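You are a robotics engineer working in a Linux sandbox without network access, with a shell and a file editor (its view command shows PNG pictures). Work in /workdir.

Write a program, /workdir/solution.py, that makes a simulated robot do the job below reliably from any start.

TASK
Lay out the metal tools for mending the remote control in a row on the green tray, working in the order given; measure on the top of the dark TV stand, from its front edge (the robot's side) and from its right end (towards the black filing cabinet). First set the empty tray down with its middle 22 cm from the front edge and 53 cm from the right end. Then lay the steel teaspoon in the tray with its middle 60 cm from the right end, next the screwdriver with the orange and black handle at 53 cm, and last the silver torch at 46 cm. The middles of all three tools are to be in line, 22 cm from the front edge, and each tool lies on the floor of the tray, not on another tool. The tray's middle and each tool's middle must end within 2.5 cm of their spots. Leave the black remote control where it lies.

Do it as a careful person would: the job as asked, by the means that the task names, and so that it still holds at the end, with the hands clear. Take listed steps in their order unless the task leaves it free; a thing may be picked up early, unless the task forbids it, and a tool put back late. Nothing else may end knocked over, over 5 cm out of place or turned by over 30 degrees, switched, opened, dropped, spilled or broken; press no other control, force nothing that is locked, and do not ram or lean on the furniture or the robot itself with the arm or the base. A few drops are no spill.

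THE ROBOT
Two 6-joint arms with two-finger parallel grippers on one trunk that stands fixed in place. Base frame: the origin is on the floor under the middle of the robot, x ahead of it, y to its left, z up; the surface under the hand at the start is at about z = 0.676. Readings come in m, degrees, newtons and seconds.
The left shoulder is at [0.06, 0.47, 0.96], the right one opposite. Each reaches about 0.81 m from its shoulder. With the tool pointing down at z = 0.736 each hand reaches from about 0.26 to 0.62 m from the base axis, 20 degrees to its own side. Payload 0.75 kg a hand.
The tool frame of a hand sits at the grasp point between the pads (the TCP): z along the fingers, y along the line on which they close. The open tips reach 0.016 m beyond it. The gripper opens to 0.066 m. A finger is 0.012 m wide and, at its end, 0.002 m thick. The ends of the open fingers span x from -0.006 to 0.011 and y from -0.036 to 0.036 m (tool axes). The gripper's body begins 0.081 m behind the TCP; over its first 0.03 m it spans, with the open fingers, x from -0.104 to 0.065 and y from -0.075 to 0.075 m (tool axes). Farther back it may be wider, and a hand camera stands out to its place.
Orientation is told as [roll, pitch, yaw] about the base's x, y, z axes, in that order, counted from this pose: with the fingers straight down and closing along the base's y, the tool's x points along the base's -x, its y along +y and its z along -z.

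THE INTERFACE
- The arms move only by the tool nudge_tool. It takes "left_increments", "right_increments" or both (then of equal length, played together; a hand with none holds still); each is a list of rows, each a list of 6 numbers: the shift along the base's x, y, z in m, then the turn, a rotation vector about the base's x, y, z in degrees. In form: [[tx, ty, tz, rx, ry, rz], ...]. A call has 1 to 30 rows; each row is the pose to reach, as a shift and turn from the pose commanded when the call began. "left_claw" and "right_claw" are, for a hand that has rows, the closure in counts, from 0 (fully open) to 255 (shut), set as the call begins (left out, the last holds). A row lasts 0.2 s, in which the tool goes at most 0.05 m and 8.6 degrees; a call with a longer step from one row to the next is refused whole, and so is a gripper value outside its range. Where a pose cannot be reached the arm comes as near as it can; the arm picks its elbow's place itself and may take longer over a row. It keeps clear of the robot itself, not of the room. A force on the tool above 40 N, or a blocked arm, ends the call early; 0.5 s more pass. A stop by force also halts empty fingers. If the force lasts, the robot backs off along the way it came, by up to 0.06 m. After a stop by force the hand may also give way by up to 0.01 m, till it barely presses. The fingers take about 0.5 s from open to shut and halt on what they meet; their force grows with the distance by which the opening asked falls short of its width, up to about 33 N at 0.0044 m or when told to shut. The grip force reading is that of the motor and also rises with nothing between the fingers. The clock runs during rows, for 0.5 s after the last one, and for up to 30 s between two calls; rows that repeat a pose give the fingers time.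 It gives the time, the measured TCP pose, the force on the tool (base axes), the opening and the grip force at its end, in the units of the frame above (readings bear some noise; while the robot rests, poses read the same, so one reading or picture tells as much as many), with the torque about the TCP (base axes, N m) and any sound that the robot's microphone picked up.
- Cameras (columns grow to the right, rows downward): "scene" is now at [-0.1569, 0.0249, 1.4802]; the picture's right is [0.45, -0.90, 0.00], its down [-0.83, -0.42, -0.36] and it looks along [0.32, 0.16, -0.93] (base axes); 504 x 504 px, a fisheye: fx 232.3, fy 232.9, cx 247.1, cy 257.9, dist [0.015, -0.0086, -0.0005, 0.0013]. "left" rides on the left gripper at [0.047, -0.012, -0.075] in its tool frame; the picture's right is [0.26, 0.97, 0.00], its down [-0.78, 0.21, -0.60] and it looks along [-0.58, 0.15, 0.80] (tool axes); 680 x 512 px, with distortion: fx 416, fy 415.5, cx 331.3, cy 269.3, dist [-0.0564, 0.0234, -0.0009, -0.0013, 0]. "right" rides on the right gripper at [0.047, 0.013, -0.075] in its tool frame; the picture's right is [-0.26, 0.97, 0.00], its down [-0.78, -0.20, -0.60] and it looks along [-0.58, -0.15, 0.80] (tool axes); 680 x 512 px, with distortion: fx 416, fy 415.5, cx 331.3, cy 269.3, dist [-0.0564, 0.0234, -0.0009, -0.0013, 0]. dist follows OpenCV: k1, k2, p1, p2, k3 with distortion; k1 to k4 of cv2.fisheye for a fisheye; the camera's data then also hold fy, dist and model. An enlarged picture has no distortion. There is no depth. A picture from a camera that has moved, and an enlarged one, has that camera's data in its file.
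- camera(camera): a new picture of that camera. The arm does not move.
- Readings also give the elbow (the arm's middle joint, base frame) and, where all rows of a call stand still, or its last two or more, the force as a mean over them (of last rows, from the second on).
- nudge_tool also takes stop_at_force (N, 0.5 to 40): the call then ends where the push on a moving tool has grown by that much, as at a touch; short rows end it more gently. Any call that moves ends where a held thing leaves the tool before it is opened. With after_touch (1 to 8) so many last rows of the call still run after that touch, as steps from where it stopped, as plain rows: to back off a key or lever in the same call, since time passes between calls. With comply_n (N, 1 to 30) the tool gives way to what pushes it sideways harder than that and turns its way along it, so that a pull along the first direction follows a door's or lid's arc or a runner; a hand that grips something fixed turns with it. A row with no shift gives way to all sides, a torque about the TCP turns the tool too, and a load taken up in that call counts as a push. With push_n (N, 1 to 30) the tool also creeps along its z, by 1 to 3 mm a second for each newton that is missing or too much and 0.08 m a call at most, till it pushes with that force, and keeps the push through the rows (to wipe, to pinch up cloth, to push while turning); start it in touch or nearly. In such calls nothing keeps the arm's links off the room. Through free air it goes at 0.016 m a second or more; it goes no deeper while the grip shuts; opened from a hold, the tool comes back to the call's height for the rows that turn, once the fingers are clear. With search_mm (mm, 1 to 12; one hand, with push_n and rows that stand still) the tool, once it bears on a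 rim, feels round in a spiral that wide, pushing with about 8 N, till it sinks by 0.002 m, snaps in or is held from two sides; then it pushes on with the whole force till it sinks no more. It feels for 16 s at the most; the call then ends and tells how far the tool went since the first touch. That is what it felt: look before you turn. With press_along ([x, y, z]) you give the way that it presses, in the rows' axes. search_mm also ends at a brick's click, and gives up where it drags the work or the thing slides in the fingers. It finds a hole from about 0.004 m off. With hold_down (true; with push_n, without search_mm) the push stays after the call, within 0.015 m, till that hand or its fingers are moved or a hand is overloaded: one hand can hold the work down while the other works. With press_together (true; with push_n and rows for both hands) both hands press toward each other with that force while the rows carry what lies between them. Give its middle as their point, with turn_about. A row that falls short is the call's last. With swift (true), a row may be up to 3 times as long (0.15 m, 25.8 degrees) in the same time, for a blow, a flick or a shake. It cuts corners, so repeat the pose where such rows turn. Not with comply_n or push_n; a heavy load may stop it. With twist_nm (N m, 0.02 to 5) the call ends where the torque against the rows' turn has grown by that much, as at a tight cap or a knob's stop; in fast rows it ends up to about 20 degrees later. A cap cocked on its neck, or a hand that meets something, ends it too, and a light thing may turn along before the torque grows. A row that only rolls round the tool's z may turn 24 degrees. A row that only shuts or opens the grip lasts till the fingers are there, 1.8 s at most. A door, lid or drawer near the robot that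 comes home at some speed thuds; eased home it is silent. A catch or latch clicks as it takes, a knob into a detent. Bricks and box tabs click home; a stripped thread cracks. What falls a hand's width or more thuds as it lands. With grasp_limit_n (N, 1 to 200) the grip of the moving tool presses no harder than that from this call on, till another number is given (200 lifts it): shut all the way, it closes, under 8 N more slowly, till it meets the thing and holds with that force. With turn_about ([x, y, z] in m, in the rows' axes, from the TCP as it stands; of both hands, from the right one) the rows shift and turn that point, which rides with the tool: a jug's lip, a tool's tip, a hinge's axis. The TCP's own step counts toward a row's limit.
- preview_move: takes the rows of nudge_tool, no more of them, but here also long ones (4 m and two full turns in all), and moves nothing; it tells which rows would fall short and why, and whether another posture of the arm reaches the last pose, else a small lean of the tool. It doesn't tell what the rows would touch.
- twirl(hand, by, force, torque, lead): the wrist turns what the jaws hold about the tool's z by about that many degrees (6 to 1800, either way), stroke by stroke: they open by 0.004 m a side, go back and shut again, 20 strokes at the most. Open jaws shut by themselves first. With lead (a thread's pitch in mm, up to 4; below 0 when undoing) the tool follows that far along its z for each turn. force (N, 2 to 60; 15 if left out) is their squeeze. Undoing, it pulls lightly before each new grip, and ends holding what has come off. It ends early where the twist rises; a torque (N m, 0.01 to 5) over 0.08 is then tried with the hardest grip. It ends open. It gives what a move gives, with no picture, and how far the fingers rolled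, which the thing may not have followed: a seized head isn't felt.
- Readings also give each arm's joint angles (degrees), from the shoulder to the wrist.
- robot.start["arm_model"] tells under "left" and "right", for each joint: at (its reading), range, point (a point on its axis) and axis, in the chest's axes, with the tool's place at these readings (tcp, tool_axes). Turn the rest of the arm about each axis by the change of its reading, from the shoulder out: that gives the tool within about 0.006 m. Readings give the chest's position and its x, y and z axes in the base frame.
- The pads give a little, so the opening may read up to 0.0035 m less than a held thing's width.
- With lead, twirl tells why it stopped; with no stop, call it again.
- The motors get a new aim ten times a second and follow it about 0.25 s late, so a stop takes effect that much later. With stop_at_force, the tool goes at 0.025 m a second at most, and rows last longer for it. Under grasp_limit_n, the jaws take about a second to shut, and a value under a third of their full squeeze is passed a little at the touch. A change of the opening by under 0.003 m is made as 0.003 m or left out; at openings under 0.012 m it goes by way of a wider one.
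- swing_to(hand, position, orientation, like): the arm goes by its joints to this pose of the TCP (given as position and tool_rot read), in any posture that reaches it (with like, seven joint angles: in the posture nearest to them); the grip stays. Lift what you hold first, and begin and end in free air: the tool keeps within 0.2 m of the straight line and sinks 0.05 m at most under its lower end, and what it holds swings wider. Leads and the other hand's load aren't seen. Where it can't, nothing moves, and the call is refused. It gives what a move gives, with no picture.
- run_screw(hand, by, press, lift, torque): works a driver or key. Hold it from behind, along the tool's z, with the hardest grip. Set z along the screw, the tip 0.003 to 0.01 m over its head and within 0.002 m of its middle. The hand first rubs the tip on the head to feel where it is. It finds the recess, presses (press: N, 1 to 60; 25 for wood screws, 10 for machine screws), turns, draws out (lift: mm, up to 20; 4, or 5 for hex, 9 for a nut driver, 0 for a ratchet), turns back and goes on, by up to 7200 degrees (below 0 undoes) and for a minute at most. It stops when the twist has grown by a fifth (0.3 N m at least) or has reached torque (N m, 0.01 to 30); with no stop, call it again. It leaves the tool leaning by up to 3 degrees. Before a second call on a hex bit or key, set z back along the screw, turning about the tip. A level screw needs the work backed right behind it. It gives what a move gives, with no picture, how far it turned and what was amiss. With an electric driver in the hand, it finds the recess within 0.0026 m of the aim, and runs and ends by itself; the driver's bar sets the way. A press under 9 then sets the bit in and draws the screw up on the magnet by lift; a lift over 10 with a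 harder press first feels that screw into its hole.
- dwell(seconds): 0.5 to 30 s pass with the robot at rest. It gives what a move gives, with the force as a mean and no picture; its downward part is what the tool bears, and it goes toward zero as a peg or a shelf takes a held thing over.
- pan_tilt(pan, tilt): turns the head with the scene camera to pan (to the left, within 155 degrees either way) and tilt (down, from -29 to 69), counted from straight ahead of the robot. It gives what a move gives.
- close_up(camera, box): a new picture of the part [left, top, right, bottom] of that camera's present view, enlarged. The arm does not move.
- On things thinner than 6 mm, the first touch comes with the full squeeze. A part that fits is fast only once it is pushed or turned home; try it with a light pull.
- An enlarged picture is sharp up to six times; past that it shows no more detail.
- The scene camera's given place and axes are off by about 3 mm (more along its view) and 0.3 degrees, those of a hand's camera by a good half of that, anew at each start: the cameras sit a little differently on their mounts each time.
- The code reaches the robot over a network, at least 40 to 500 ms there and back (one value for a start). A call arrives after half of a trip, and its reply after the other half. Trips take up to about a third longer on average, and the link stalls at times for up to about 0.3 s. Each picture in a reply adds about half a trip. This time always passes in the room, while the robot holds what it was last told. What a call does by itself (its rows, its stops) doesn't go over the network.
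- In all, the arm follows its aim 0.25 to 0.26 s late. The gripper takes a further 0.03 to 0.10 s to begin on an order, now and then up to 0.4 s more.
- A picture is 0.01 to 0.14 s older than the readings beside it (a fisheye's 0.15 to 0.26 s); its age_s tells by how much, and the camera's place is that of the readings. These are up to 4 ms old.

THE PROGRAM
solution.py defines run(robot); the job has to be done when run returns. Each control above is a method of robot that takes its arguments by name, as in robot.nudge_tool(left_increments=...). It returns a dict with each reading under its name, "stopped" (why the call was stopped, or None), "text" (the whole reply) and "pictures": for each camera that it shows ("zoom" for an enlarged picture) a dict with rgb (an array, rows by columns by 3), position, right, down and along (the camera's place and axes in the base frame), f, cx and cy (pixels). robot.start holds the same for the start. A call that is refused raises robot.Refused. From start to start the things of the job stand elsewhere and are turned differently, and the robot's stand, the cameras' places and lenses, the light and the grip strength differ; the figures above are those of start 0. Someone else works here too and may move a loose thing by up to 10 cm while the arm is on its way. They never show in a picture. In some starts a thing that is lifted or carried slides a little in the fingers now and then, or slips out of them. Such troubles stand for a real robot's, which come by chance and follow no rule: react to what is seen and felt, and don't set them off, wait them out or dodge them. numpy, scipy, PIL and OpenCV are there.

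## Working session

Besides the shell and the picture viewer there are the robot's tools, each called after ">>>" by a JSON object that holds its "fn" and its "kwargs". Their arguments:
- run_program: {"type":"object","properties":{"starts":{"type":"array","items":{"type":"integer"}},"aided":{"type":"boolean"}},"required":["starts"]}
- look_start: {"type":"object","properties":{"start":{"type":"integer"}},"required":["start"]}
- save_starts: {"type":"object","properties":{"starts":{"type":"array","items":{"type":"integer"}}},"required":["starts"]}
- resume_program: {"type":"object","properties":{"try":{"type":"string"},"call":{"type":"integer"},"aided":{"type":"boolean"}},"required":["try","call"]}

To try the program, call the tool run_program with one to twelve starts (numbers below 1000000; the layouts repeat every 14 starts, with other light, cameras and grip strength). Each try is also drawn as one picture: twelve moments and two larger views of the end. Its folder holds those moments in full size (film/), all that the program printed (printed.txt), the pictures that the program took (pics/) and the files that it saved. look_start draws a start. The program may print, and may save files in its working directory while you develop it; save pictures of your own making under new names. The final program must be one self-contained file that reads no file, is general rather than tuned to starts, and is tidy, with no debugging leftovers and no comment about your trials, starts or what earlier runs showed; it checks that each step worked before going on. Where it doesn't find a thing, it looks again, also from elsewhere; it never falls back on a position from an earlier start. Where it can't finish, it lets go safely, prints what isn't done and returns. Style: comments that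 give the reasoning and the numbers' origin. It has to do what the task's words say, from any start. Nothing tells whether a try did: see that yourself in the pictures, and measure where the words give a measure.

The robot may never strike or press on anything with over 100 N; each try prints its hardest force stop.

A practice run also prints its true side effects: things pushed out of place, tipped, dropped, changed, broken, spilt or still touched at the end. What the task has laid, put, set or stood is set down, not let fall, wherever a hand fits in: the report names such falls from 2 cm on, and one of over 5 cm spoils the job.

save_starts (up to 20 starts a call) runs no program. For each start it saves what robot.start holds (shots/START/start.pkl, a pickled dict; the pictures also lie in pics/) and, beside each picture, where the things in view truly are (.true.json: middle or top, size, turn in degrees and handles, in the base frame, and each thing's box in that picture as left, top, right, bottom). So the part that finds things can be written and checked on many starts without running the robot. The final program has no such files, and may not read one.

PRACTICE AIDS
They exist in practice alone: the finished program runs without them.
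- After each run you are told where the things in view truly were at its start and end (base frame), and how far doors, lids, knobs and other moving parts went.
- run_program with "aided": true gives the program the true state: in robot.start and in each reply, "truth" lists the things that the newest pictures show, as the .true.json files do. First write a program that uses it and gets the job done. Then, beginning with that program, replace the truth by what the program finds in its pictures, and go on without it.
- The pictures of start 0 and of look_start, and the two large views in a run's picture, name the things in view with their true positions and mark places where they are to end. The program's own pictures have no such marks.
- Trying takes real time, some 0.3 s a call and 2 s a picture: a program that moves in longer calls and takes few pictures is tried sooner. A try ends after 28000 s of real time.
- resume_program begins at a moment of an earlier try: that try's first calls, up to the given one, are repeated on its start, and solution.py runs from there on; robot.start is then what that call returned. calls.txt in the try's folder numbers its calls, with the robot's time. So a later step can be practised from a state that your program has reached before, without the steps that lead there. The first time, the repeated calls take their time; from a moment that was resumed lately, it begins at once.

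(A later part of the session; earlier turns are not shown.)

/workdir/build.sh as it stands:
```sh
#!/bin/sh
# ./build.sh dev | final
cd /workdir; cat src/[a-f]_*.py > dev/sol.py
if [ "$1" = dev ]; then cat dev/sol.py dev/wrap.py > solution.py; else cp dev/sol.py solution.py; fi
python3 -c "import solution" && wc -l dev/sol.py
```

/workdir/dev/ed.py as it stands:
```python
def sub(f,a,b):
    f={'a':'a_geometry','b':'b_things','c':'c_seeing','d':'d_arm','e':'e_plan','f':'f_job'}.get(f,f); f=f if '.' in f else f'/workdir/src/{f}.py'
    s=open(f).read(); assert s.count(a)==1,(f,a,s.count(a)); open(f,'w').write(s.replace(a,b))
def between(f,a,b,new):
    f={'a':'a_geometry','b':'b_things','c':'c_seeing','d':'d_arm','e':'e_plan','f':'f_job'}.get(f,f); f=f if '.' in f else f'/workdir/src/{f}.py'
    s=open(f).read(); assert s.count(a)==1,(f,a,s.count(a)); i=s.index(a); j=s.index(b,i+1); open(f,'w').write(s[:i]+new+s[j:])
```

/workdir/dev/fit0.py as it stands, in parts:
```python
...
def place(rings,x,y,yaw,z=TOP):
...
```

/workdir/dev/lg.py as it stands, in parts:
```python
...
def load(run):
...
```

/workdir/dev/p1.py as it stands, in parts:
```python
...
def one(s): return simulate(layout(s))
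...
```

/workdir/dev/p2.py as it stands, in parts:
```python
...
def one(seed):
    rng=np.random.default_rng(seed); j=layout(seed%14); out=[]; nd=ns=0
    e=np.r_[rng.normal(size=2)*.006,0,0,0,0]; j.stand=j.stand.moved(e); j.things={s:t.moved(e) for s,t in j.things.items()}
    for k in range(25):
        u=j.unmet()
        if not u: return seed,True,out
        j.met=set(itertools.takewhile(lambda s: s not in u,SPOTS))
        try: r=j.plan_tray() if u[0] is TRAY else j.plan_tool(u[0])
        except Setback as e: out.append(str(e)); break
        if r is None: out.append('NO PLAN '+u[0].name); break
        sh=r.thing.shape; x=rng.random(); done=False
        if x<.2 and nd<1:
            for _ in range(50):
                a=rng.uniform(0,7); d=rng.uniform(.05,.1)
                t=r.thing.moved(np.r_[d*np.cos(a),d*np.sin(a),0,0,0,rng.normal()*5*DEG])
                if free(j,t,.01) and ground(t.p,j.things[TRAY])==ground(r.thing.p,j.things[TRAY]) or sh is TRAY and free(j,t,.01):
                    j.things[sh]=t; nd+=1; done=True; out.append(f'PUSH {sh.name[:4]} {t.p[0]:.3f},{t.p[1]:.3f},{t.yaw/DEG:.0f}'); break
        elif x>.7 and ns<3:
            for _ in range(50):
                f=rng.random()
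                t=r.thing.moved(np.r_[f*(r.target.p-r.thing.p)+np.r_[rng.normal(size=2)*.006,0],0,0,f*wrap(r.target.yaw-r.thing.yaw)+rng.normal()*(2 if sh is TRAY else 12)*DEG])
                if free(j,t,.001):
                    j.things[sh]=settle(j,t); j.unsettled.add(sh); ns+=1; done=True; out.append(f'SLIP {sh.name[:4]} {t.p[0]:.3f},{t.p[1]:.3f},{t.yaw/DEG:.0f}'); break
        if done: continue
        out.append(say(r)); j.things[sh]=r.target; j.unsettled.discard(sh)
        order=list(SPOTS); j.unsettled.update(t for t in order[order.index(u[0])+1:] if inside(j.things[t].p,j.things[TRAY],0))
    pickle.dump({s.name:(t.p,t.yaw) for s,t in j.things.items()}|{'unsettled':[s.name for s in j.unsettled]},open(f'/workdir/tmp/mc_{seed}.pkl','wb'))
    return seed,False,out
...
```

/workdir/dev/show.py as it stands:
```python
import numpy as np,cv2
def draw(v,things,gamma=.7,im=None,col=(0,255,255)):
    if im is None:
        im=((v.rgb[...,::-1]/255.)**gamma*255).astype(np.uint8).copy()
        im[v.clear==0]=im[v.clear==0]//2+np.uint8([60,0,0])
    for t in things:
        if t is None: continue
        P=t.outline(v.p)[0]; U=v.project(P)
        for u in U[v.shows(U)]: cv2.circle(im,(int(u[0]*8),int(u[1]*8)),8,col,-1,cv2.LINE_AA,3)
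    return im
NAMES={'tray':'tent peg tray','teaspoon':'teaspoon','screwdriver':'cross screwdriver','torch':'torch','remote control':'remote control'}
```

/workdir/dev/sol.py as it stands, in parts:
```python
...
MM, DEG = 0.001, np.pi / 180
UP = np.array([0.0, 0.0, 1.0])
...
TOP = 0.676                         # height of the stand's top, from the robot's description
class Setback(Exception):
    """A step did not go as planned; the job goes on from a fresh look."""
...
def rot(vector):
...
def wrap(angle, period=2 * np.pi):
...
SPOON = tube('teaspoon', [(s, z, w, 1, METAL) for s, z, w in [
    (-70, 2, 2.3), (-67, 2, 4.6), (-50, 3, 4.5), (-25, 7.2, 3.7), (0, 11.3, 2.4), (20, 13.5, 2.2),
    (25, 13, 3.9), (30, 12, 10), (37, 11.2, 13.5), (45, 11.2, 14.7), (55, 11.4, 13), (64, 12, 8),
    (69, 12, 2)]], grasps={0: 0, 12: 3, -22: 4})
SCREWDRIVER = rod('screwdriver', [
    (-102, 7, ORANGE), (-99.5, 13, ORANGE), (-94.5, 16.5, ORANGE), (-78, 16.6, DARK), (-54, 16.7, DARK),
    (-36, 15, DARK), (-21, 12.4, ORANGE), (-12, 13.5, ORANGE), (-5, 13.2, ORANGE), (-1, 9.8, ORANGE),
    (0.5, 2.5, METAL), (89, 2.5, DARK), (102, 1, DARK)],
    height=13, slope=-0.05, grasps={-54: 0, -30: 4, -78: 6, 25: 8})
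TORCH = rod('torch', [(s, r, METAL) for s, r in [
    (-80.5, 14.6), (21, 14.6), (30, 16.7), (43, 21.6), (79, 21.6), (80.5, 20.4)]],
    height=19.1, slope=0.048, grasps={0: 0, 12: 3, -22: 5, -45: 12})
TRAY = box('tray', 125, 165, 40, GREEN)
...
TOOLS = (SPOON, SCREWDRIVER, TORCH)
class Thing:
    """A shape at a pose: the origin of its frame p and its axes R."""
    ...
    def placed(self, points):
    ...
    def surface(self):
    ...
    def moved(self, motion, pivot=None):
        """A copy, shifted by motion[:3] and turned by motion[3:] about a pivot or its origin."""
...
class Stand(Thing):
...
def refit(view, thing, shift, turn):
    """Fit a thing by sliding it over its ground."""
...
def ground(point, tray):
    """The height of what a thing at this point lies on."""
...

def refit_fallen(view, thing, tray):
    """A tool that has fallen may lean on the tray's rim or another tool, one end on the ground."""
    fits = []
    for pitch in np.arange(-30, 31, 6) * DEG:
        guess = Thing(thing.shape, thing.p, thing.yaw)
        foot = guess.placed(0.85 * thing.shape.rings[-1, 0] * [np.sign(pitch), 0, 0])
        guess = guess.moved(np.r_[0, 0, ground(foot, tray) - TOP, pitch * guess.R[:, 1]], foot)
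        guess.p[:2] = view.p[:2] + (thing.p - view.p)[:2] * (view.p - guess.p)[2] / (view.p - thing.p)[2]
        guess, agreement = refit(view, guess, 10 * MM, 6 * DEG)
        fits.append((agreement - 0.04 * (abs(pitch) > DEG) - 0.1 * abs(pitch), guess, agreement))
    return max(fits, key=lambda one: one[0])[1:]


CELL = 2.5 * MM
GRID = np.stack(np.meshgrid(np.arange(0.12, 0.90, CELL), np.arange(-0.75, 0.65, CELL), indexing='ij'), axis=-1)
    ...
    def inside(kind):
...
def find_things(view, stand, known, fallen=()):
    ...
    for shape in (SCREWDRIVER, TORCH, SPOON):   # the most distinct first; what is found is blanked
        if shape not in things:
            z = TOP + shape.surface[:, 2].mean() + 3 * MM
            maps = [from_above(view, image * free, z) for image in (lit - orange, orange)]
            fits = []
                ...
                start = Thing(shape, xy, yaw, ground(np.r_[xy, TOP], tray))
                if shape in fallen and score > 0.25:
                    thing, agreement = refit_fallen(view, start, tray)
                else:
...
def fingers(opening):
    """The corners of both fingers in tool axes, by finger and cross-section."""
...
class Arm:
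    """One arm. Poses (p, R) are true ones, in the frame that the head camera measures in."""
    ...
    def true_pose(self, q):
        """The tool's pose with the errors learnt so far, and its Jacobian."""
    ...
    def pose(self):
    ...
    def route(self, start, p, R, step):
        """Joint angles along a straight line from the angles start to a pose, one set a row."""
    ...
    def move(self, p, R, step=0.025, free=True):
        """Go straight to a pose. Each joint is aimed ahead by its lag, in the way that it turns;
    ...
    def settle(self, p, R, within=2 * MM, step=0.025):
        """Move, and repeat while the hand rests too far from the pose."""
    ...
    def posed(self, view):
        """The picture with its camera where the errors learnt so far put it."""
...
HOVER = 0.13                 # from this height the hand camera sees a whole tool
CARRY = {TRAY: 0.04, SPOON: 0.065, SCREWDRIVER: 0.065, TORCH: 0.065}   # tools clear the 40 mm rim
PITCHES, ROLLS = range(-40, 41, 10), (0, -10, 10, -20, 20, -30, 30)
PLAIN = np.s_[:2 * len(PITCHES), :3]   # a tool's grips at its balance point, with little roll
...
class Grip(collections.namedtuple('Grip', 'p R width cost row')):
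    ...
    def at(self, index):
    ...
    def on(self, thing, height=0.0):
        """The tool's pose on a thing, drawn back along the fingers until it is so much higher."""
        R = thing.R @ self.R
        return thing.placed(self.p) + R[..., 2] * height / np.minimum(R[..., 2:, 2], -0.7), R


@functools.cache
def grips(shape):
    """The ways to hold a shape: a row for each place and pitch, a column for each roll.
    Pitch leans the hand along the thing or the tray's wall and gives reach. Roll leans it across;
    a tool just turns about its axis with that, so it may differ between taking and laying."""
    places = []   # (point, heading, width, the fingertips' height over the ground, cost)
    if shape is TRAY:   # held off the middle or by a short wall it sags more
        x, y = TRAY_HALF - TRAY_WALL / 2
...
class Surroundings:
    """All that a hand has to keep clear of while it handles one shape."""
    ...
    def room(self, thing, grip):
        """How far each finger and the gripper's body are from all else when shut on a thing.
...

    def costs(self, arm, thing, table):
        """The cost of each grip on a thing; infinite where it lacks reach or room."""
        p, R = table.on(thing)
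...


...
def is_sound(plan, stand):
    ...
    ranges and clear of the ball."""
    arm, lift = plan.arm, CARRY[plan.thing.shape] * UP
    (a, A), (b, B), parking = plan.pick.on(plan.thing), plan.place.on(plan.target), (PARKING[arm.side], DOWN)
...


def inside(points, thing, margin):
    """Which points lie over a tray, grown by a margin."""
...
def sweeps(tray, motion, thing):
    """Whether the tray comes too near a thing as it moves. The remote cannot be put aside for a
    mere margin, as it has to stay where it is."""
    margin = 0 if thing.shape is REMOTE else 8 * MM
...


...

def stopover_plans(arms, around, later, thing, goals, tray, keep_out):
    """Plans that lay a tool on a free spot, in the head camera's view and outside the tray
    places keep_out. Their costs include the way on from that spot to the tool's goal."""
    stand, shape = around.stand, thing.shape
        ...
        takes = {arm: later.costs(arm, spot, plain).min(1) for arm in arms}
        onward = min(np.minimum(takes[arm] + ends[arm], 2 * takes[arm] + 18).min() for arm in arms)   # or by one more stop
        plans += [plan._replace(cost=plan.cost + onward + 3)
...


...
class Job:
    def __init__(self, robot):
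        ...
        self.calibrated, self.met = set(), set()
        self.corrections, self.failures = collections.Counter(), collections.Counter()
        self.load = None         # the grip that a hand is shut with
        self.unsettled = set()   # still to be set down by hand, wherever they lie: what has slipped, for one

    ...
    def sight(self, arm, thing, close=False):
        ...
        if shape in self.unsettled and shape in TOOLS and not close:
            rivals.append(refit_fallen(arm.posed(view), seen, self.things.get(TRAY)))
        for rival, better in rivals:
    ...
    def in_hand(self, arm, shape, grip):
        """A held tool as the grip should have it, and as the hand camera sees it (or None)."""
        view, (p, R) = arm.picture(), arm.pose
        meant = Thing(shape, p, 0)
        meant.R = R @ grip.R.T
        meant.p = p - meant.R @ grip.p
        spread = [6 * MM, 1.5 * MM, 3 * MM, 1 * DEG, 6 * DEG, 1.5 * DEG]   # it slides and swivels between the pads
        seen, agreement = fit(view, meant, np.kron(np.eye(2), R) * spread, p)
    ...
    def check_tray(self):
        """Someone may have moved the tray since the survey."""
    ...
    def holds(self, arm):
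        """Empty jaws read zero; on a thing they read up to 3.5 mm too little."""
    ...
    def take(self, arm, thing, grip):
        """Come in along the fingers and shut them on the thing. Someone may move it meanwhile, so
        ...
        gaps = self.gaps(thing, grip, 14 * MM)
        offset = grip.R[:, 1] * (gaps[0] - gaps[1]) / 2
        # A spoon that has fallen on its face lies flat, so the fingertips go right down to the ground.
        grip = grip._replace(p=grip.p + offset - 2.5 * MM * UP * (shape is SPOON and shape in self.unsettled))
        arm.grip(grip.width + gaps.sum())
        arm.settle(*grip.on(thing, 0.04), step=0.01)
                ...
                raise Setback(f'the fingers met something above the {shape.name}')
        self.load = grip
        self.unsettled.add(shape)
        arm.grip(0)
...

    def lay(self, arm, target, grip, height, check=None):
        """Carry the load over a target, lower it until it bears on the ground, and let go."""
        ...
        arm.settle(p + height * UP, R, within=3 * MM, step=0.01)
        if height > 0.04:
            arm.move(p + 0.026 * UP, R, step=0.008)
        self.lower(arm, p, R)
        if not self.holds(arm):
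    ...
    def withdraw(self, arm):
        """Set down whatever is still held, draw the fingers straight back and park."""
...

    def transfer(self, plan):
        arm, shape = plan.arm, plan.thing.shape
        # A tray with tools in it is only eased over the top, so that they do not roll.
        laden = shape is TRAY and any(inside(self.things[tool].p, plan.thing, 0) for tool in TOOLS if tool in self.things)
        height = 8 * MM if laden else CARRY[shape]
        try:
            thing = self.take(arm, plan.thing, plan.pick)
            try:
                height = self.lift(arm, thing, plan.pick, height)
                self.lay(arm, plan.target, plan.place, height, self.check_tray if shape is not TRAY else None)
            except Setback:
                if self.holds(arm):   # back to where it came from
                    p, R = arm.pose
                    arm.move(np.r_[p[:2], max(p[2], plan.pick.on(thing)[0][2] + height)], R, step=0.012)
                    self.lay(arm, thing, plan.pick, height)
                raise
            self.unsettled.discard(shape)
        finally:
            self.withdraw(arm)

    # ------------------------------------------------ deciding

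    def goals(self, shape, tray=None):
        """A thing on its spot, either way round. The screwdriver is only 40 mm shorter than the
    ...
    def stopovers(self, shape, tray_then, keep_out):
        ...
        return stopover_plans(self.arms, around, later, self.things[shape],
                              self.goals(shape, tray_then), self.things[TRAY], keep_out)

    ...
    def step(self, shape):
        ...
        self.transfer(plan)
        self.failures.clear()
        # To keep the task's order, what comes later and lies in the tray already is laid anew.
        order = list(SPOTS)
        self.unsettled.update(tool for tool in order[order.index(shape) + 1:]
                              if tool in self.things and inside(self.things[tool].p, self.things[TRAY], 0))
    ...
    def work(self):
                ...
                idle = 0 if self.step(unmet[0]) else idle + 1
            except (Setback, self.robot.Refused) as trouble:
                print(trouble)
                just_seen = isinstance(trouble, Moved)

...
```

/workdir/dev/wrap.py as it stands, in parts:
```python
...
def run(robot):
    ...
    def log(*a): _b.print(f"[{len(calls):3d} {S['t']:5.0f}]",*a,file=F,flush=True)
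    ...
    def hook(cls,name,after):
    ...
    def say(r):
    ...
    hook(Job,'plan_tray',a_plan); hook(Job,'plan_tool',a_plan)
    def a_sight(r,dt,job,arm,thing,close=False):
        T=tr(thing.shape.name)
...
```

```bash
cd /workdir && python3 - <<'E'
import pickle,glob,numpy as np
out=[]
for f in sorted(glob.glob('/workdir/runs/01[457]_*/calls.pkl')):
    s,c=pickle.load(open(f,'rb')); m=[]
    for n,k,q in c:
        for t in q.get('truth',[]):
            if t['name']=='tent peg tray' and t['centre'][2]>0.703: m.append((t.get('tilt'),round(t['centre'][2]*1000-696)))
    if m: out.append((f.split('/')[-2][:3]+f.split('start')[1].split('/')[0],max(m),max(x[1] for x in m)))
print(out)
E
```

```text
[('01411', (2, 36), 36), ('0142', (2, 38), 38), ('0143', (2, 33), 33), ('0146', (8, 23), 23), ('0147', (7, 21), 36), ('0149', (6, 26), 26), ('0150', (2, 35), 35), ('0151', (7, 25), 25), ('01510', (2, 36), 36), ('01512', (8, 19), 24), ('01513', (7, 22), 22), ('01516', (2, 37), 37), ('01520', (7, 20), 20), ('0154', (3, 32), 34), ('0155', (8, 23), 25), ('0158', (2, 34), 36), ('0170', (2, 35), 35), ('0171', (7, 24), 24), ('01710', (2, 33), 33), ('0173', (3, 31), 34), ('0174', (3, 33), 35), ('0175', (7, 24), 24), ('0177', (7, 20), 20), ('0178', (2, 35), 35), ('0179', (7, 24), 24)]
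```

```bash
cd /workdir && cp -r src src_v2 && python3 - <<'E'
import sys; sys.path.insert(0,'dev')
from ed import *
# ---- planning
sub('e',"""CARRY = {TRAY: 0.04, SPOON: 0.065, SCREWDRIVER: 0.065, TORCH: 0.065}   # tools clear the 40 mm rim
""","""LOW, HIGH = 0.02, 0.062      # how far a tool is lifted where its way is free, and to clear the 40 mm rim
TRAY_LIFT = 0.04             # held by one wall, the tray hangs up to 8 degrees
""")
sub('e',"""        return thing.placed(self.p) + R[..., 2] * height / np.minimum(R[..., 2:, 2], -0.7), R

""","""        return thing.placed(self.p) + R[..., 2] * height / np.minimum(R[..., 2:, 2], -0.7), R

    def holding(self, shape, p, R):
        \"\"\"The thing that a hand at this pose has in this grip.\"\"\"
        thing = Thing(shape, p, 0)
        thing.R = R @ self.R.T
        thing.p = p - thing.R @ self.p
        return thing

""")
sub('e',"""    def costs(self, arm, thing, table):
""","""    def blocks(self, shape, grip, way):
        \"\"\"At which poses of a way the load or the hand comes too near anything. The margin is small
        only towards the way's ends, where the hand is at rest.\"\"\"
        loads = [grip.holding(shape, *pose) for pose in way]
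        gaps = [min(self.room(load, grip).min(), self.tree.query(load.surface[::5])[0].min()) for load in loads]
        rows = np.arange(len(way))
        return np.flatnonzero(gaps < np.minimum(6 + 4 * np.minimum(rows, rows[::-1]), 18) * MM)

    def costs(self, arm, thing, table):
""")
sub('e',"arm, lift = plan.arm, CARRY[plan.thing.shape] * UP","arm, lift = plan.arm, HIGH * UP")
sub('e',"""    \"\"\"Whether the tray comes too near a thing as it moves. The remote cannot be put aside for a
    mere margin, as it has to stay where it is.\"\"\"""","""    \"\"\"Whether the moving tray comes too near a thing. Tools get a margin, as they can be put
    aside; the remote has to stay where it is.\"\"\"""")
sub('e',"""def stopover_plans(arms, around, later, thing, goals, tray, keep_out):
    \"\"\"Plans that lay a tool on a free spot, in the head camera's view and outside the tray
    places keep_out. Their costs include the way on from that spot to the tool's goal.\"\"\"""",
"""def stopover_plans(arms, around, later, thing, goals, tray, keep_out, stops):
    \"\"\"Plans that lay a tool on a free spot, in the head camera's view and outside the tray places
    keep_out. Their costs include the way on to the tool's goal: direct, or by one more stop, which
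    is the dearer the more stops it has made.\"\"\"""")
sub('e',"2 * takes[arm] + 18).min() for arm in arms)   # or by one more stop","2 * takes[arm] + 18 + 20 * stops).min() for arm in arms)")
# ---- seeing
between('c',"def refit_fallen(","CELL = 2.5","""def refit_fallen(view, thing, things):
    \"\"\"A tool that has fallen may lean on the tray's rim or another tool, one end on the ground.\"\"\"
    props = cKDTree(np.vstack([other.surface for other in things.values() if other.shape is not thing.shape] + [[0, 0, 0]]))
    fits = []
    for pitch in np.arange(-30, 31, 6) * DEG:
        guess = Thing(thing.shape, thing.p, thing.yaw)
        foot = guess.placed(0.85 * thing.shape.rings[-1, 0] * [np.sign(pitch), 0, 0])
        guess = guess.moved(np.r_[0, 0, ground(foot, things.get(TRAY)) - TOP, pitch * guess.R[:, 1]], foot)
        guess.p[:2] = view.p[:2] + (thing.p - view.p)[:2] * (view.p - guess.p)[2] / (view.p - thing.p)[2]
        guess, agreement = refit(view, guess, 10 * MM, 6 * DEG)
        raised = guess.surface[thing.shape.surface[:, 0] * pitch < 10 * MM * abs(pitch)]
        doubt = 0 if abs(pitch) < DEG else 0.04 + 0.1 * abs(pitch) + 0.3 * (props.query(raised)[0].min() > 7 * MM)
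        fits.append((agreement - doubt, guess, agreement))
    return max(fits, key=lambda one: one[0])[1:]


""")
sub('c',"refit_fallen(view, start, tray)","refit_fallen(view, start, things)")
sub('f',"refit_fallen(arm.posed(view), seen, self.things.get(TRAY))","refit_fallen(arm.posed(view), seen, self.things)")
# ---- job
sub('f',"""        self.corrections, self.failures = collections.Counter(), collections.Counter()
""","""        self.corrections, self.stops, self.failures = (collections.Counter() for _ in range(3))
        self.regrips = 0
""")
sub('f',"""        meant = Thing(shape, p, 0)
        meant.R = R @ grip.R.T
        meant.p = p - meant.R @ grip.p
""","""        meant = grip.holding(shape, p, R)
""")
sub('f',"""        offset = grip.R[:, 1] * (gaps[0] - gaps[1]) / 2
        # A spoon that has fallen on its face lies flat, so the fingertips go right down to the ground.
        grip = grip._replace(p=grip.p + offset - 2.5 * MM * UP * (shape is SPOON and shape in self.unsettled))
""","""        grip = grip._replace(p=grip.p + grip.R[:, 1] * (gaps[0] - gaps[1]) / 2)
""")
between('f',"        self.load = grip\n","    def lay(","""        if shape is SPOON and shape in self.unsettled and thing.R[2, 2] > np.cos(DEG):
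            # Fallen on its face it has its handle flat on the ground, so the fingertips press on that.
            p, R = grip.on(thing)
            tips = (fingers(0)[:, 0] @ R[2]).min() + p[2]
            arm.move(p - (tips - thing.p[2] + 3 * MM) * UP, R, step=0.003, free=False)
        self.load = grip
        self.unsettled.add(shape)
        arm.grip(0)
        if not self.holds(arm):
            raise Setback(f'the fingers did not get the {shape.name}')
        return thing

    def lift_tray(self, arm):
        \"\"\"Gives the height. With tools in it the tray is only eased over the top, or they would roll.\"\"\"
        laden = any(inside(self.things[tool].p, self.things[TRAY], 0) for tool in TOOLS if tool in self.things)
        (p, R), height = arm.pose, 8 * MM if laden else TRAY_LIFT
        arm.move(p + height * UP, R, step=0.012)
        return height

    def lift_tool(self, arm, plan):
        \"\"\"Lift a tool and take it past all that is in its way; gives the height to go on at.
        It travels high only as far as it must, so that a slip does no harm.\"\"\"
        shape, (a, A), (b, B) = plan.thing.shape, arm.pose, plan.place.on(plan.target)
        start = arm.route(arm.q, a + LOW * UP, A, 0.02)[-1]
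        way = [arm.true_pose(q)[:2] for q in [start] + arm.route(start, b + LOW * UP, B, 0.01)]
        blocked = Surroundings(self.stand, self.things, shape).blocks(shape, plan.pick, way)
        height = HIGH if len(blocked) else LOW
        arm.settle(a + height * UP, A, within=5 * MM, step=0.012)
        if not self.holds(arm):
            raise Setback(f'the {shape.name} has slipped out')
        meant, seen = self.in_hand(arm, shape, plan.pick)
        if not seen and not self.regrips:   # swivelled far, it would catch on the rim
            self.regrips += 1
            raise Setback(f'the {shape.name} does not seem to sit well in the fingers')
        hangs = max(meant.surface[:, 2].min() - seen.surface[:, 2].min() - 4 * MM, 0) if seen else 0.04
        if hangs > 2 * MM:
            arm.move(a + (height + hangs) * UP, A, step=0.012)
        if len(blocked) and blocked[-1] < len(way) - 3:
            p, R = way[blocked[-1] + 1]
            arm.move(p + (HIGH - LOW + hangs) * UP, R, step=0.02)
            self.check_tray()
            height = LOW
        return height + hangs

""")
sub('f',"""        if height > 0.04:
            arm.move(p + 0.026 * UP, R, step=0.008)
""","""        if height >= LOW:   # the joints reverse on the way down, which is better learnt in free air
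            arm.move(p + min(height - 7 * MM, 0.026) * UP, R, step=0.008)
""")
between('f',"    def transfer(","    # ------------------------------------------------ deciding","""    def transfer(self, plan):
        arm, shape = plan.arm, plan.thing.shape
        try:
            thing = self.take(arm, plan.thing, plan.pick)
            home = arm.pose[0]
            try:
                if shape is TRAY:
                    self.lay(arm, plan.target, plan.place, self.lift_tray(arm))
                else:
                    self.lay(arm, plan.target, plan.place, self.lift_tool(arm, plan), self.check_tray)
            except Setback:
                p, R = arm.pose
                if shape in TOOLS and self.holds(arm) and np.linalg.norm((p - home)[:2]) > 12 * MM:
                    height = max(p[2] - home[2], HIGH)   # back to where it came from
                    arm.move(np.r_[p[:2], home[2] + height], R, step=0.012)
                    self.lay(arm, thing, plan.pick, height)
                raise
            self.unsettled.discard(shape)
        finally:
            self.withdraw(arm)

""")
sub('f',"self.goals(shape, tray_then), self.things[TRAY], keep_out)","self.goals(shape, tray_then), self.things[TRAY], keep_out, self.stops[shape])")
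sub('f',"""        self.failures.clear()
""","""        self.failures.clear()
        self.regrips = 0
        self.stops[plan.thing.shape] += 1
""")
E
grep -n "CARRY" -r src dev/*.py | grep -v sol.py; cat dev/p1.py
```

```text
# plan the whole job offline from the true layouts
import sys,pickle,time,json; sys.path[:0]=['/workdir/dev']
from sol import *
from show import NAMES
def layout(s):
    T={t['name']:t for t in json.load(open(f'/workdir/shots/{s}/pics/000_scene.true.json'))['things']}
    class R: start=pickle.load(open(f'/workdir/shots/{s}/start.pkl','rb'))
    j=Job(R); top=T['tv stand top']['top']; j.stand=Stand([top[0]+.225,top[1]-.509],0)
    j.things={sh:Thing(sh,T[NAMES[sh.name]]['centre'],np.radians(T[NAMES[sh.name]]['yaw']+90*(sh is REMOTE))) for sh in (TRAY,SCREWDRIVER,TORCH,SPOON,REMOTE)}
    return j
def say(r):
    n=r.pick.row; roll=lambda g: int(round(np.arcsin(g.R[2,1])/DEG))
    return f"{r.arm.side[0]}:{r.thing.shape.name[:4]} c{r.cost:.0f} g{n//18}{'+-'[n//9%2]}p{n%9*10-40} r{roll(r.pick)},{roll(r.place)} ->{r.target.p[0]:.2f},{r.target.p[1]:.2f},{r.target.yaw/DEG:.0f}"
def simulate(j,verbose=True):
    out=[]
    for k in range(14):
        u=j.unmet()
        if not u: return True,out
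        t0=time.time()
        try: r=j.plan_tray() if u[0] is TRAY else j.plan_tool(u[0])
        except Setback as e: out.append(str(e)); return False,out
        if r is None: out.append('NO PLAN '+u[0].name); return False,out
        out.append(say(r)+(f" {time.time()-t0:.0f}s" if time.time()-t0>3 else ''))
        j.things[r.thing.shape]=r.target
    return False,out
def one(s): return simulate(layout(s))
if __name__=='__main__':
    import multiprocessing as mp
    for s,(ok,out) in enumerate(mp.Pool(2).imap(one,range(14))): print(s,ok,' | '.join(out))
```

```bash
cd /workdir && python3 - <<'E'
import sys; sys.path.insert(0,'dev')
from ed import *
sub('c',"""    fits = []
    for pitch in np.arange(-30""","""    along, fits = thing.shape.surface[:, 0] - min(thing.shape.grasps, key=thing.shape.grasps.get) * MM, []
    for pitch in np.arange(-30""")
sub('c',"""        raised = guess.surface[thing.shape.surface[:, 0] * pitch < 10 * MM * abs(pitch)]
        doubt = 0 if abs(pitch) < DEG else 0.04 + 0.1 * abs(pitch) + 0.3 * (props.query(raised)[0].min() > 7 * MM)
        fits.append((agreement - doubt, guess, agreement))
""","""        # Leaning is believed only on a clearly better fit, and needs a prop beyond the balance point.
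        propped = props.query(guess.surface[along * np.sign(pitch) < 10 * MM])[0].min() < 7 * MM
        fits.append((agreement - (abs(pitch) > DEG) * (0.04 + 0.1 * abs(pitch) + 0.3 * (not propped)), guess, agreement))
""")
sub('f',"""                if shape in TOOLS and self.holds(arm) and np.linalg.norm((p - home)[:2]) > 12 * MM:
                    height = max(p[2] - home[2], HIGH)   # back to where it came from
""","""                if self.holds(arm) and np.linalg.norm((p - home)[:2]) > 12 * MM:   # back to where it came from
                    height = max(p[2] - home[2], TRAY_LIFT if shape is TRAY else HIGH)
""")
sub('f',"""            except (Setback, self.robot.Refused) as trouble:
                print(trouble)
                just_seen""","""            except (Setback, self.robot.Refused, ValueError) as trouble:   # the last from a fit that degenerates
                print(trouble)
                just_seen""")
sub('dev/p2.py',"out.append(say(r)); j.things[sh]=r.target;","out.append(say(r)); j.stops[sh]+=1; j.things[sh]=r.target;")
sub('dev/wrap.py',"    def a_sight(","    hook(Surroundings,'blocks',lambda r,dt,s,shape,grip,way: log('  blocked',r[[0,-1]] if len(r) else None,'of',len(way),f'{dt:.1f}s'))\n    def a_sight(")
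E
cat > dev/sab.py <<'E'

# ======== sabotage: let go in mid-carry; FLIP: drop the spoon from high until it lies on its face ========
def _sabotage(robot,S,log,hook):
    rng=np.random.default_rng(int(abs(robot.start['left_position'][0]*1e4+robot.start['right_position'][1]*1e6)+SALT)); n=[0,0]; st={}
    old_lift,old_move=Job.lift_tool,Arm.move
    def drop(job,arm,why):
        log('SABOTAGE',why,np.round((arm.pose[0]-[0,0,TOP])/MM)); arm.grip(job.load.width+0.012); job.load=None; st.clear()
        raise Setback('SABOTAGE')
    def lift_tool(job,arm,plan):
        st.clear()
        if FLIP and plan.thing.shape is SPOON and n[1]<4 and (S['truth']['teaspoon'].get('tilt') or 0)<90:
            n[1]+=1; p,R=arm.pose; arm.move(p+.075*UP,R)
            try: arm.move(p+.075*UP,R@rot(np.array([rng.choice([-1,1])*25*DEG,0,0])))
            except Setback: pass
            drop(job,arm,'flip')
        if n[0]<DROPS and rng.random()<.55:
            n[0]+=1; d=np.linalg.norm((plan.place.on(plan.target)[0]-arm.pose[0])[:2])
            st.update(job=job,left=rng.uniform(0.01,d+.04),shape=plan.thing.shape)
        return old_lift(job,arm,plan)
    def move(arm,p,R,step=0.025,free=True):
        if st and st['job'].load is not None and free:
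            d=np.linalg.norm(p-arm.pose[0])
            if d>st['left']:
                route=arm.route(arm.q,p,R,0.005); old_move(arm,*arm.true_pose(route[int(len(route)*st['left']/d)])[:2],step)
                drop(st['job'],arm,st['shape'].name)
            st['left']-=d
        elif st and not free: st.clear()
        return old_move(arm,p,R,step,free)
    Job.lift_tool,Arm.move=lift_tool,move
E
./build.sh dev; export OMP_NUM_THREADS=1; time python3 dev/p1.py | cut -c1-250; NP=1 python3 dev/p2.py only 90 | cut -c1-700
```

```text
1382 dev/sol.py
0 True l:tray c0 g0-p-10 r0,0 ->0.52,0.10,0 | l:teas c1 g0+p-20 r0,0 ->0.52,0.17,0 | r:scre c16 g0+p-20 r0,10 ->0.52,-0.00,0 | l:scre c6 g0+p-20 r-10,0 ->0.52,0.10,0 | r:torc c12 g0+p0 r0,0 ->0.34,-0.06,-90 5s | l:torc c7 g0+p-30 r0,-10 ->0.52,0.03,0
1 True l:tray c2 g0-p-10 r0,0 ->0.47,0.00,0 | r:teas c5 g0-p0 r0,0 ->0.29,-0.04,-90 10s | l:teas c2 g0+p-20 r0,0 ->0.47,0.07,0 | r:scre c4 g0+p-20 r0,0 ->0.47,0.00,0 | r:torc c2 g0+p20 r0,0 ->0.47,-0.07,180
2 True r:scre c9 g0+p-10 r0,0 ->0.52,-0.17,0 | l:teas c10 g0+p-20 r0,0 ->0.58,0.40,90 | l:tray c1 g0-p10 r0,0 ->0.42,0.05,0 | l:teas c2 g0+p-10 r0,0 ->0.42,0.12,0 | r:scre c6 g0+p-20 r0,10 ->0.42,0.05,0 | r:torc c3 g0+p20 r0,-10 ->0.42,-0.02,180
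3 True l:tray c2 g0-p-20 r0,0 ->0.52,0.00,0 | r:teas c9 g0-p0 r0,0 ->0.34,-0.07,-90 8s | l:teas c5 g0+p-30 r0,0 ->0.52,0.07,0 | r:scre c8 g0+p-20 r-10,10 ->0.52,0.00,0 4s | r:torc c6 g0+p-20 r-10,10 ->0.52,-0.07,0
4 True r:scre c8 g0+p-20 r0,0 ->0.57,-0.25,0 | r:teas c5 g0-p0 r0,0 ->0.29,-0.04,-90 4s | l:tray c3 g0-p-10 r0,0 ->0.47,0.00,0 | l:teas c2 g0+p-20 r0,0 ->0.47,0.07,0 | r:scre c4 g0+p-20 r0,0 ->0.47,0.00,0 | r:torc c2 g0+p-10 r0,10 ->0.47,-0.07,0
5 True l:tray c6 g7+p0 r0,0 ->0.42,0.00,0 | r:teas c6 g0+p-10 r0,0 ->0.34,-0.01,90 18s | l:teas c1 g0-p-20 r0,0 ->0.42,0.07,180 | r:scre c3 g0+p-10 r0,0 ->0.42,0.00,0 | r:torc c1 g0+p20 r0,0 ->0.42,-0.07,180
6 True r:scre c29 g0-p30 r0,0 ->0.36,-0.35,90 | l:tray c2 g0-p-10 r0,0 ->0.52,0.05,0 | r:teas c6 g0-p-10 r0,0 ->0.34,-0.02,-90 9s | l:teas c2 g0+p-20 r0,0 ->0.52,0.12,0 | r:scre c16 g1+p-30 r0,20 ->0.52,0.05,0 5s | r:torc c8 g0+p-30 r0,10 ->0.52,-0.0
7 True r:scre c9 g0+p-10 r0,0 ->0.52,-0.17,0 | l:teas c17 g1-p30 r0,0 ->0.42,0.37,180 | l:tray c6 g7+p10 r0,0 ->0.42,0.05,0 | l:teas c0 g0-p0 r0,0 ->0.42,0.12,180 | r:scre c6 g0+p-20 r0,10 ->0.42,0.05,0 | r:torc c2 g0+p-10 r0,10 ->0.42,-0.02,0
8 True l:tray c3 g0-p-20 r0,0 ->0.52,0.00,0 | r:teas c9 g0-p0 r0,0 ->0.34,-0.07,-90 8s | l:teas c5 g0+p-30 r0,0 ->0.52,0.07,0 | r:scre c6 g0+p-20 r0,10 ->0.52,0.00,0 | r:torc c3 g0+p-20 r0,10 ->0.52,-0.07,0
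9 True l:tray c1 g0-p0 r0,0 ->0.47,0.05,0 | r:teas c4 g0-p0 r0,0 ->0.29,-0.05,-90 8s | l:teas c1 g0+p-20 r0,0 ->0.47,0.12,0 | r:scre c10 g0+p-30 r-10,10 ->0.47,0.05,0 4s | r:torc c4 g0+p-20 r0,10 ->0.47,-0.02,0
10 True r:scre c25 g0+p-20 r0,0 ->0.50,-0.15,0 | l:tray c0 g0-p-10 r0,0 ->0.52,0.10,0 | r:teas c5 g0+p-20 r0,0 ->0.34,-0.00,90 7s | l:teas c1 g0-p-20 r0,0 ->0.52,0.17,180 | r:scre c14 g0+p-20 r0,10 ->0.52,-0.00,0 4s | l:scre c6 g0+p-20 r-10,0 ->0.52,
11 True r:scre c6 g0+p-10 r0,0 ->0.52,-0.25,0 | l:teas c15 g0-p20 r0,0 ->0.58,0.35,90 | l:tray c2 g0-p0 r0,0 ->0.42,0.00,0 | l:teas c3 g0+p-10 r0,0 ->0.42,0.07,0 | r:scre c2 g0+p-10 r0,0 ->0.42,0.00,0 | r:torc c2 g0+p-10 r0,0 ->0.42,-0.07,0
12 True l:tray c2 g0-p-20 r0,0 ->0.52,0.00,0 | r:teas c9 g0-p0 r0,0 ->0.34,-0.07,-90 9s | l:teas c5 g0+p-30 r0,0 ->0.52,0.07,0 | r:scre c9 g0+p-20 r-10,10 ->0.52,0.00,0 | r:torc c3 g0+p-20 r0,10 ->0.52,-0.07,0
13 True l:tray c3 g0-p-10 r0,0 ->0.52,0.00,0 | r:teas c8 g0-p-10 r0,0 ->0.34,-0.04,-90 10s | l:teas c5 g0+p-30 r0,0 ->0.52,0.07,0 | r:scre c8 g0+p-20 r10,10 ->0.52,0.00,0 | r:torc c3 g0+p-20 r0,10 ->0.52,-0.07,0
90 6 True 10 r:scre c29 g0+p-30 r10,0 ->0.37,-0.35,90 | l:tray c2 g0-p-10 r0,0 ->0.53,0.05,0 | r:teas c7 g0-p-10 r0,0 ->0.35,-0.02,-90 | PUSH teas 0.366,-0.114,-87 | r:teas c7 g0-p-10 r0,0 ->0.35,-0.02,-90 | l:teas c3 g0+p-20 r0,0 ->0.53,0.12,0 | SLIP scre 0.423,-0.230,38 | r:scre c25 g0+p-10 r0,10 ->0.53,-0.02,0 | l:scre c12 g0+p-30 r-10,0 ->0.53,0.05,0 | r:torc c9 g0+p-30 r0,10 ->0.53,-0.02,0
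real	1m23.720s
user	2m20.981s
sys	0m0.244s
```

```bash
cd /workdir && ./build.sh dev && echo "SALT=2; FLIP=1; DROPS=1" >> solution.py && cat dev/sab.py >> solution.py && python3 -c "import solution"
```

```text
1382 dev/sol.py
```

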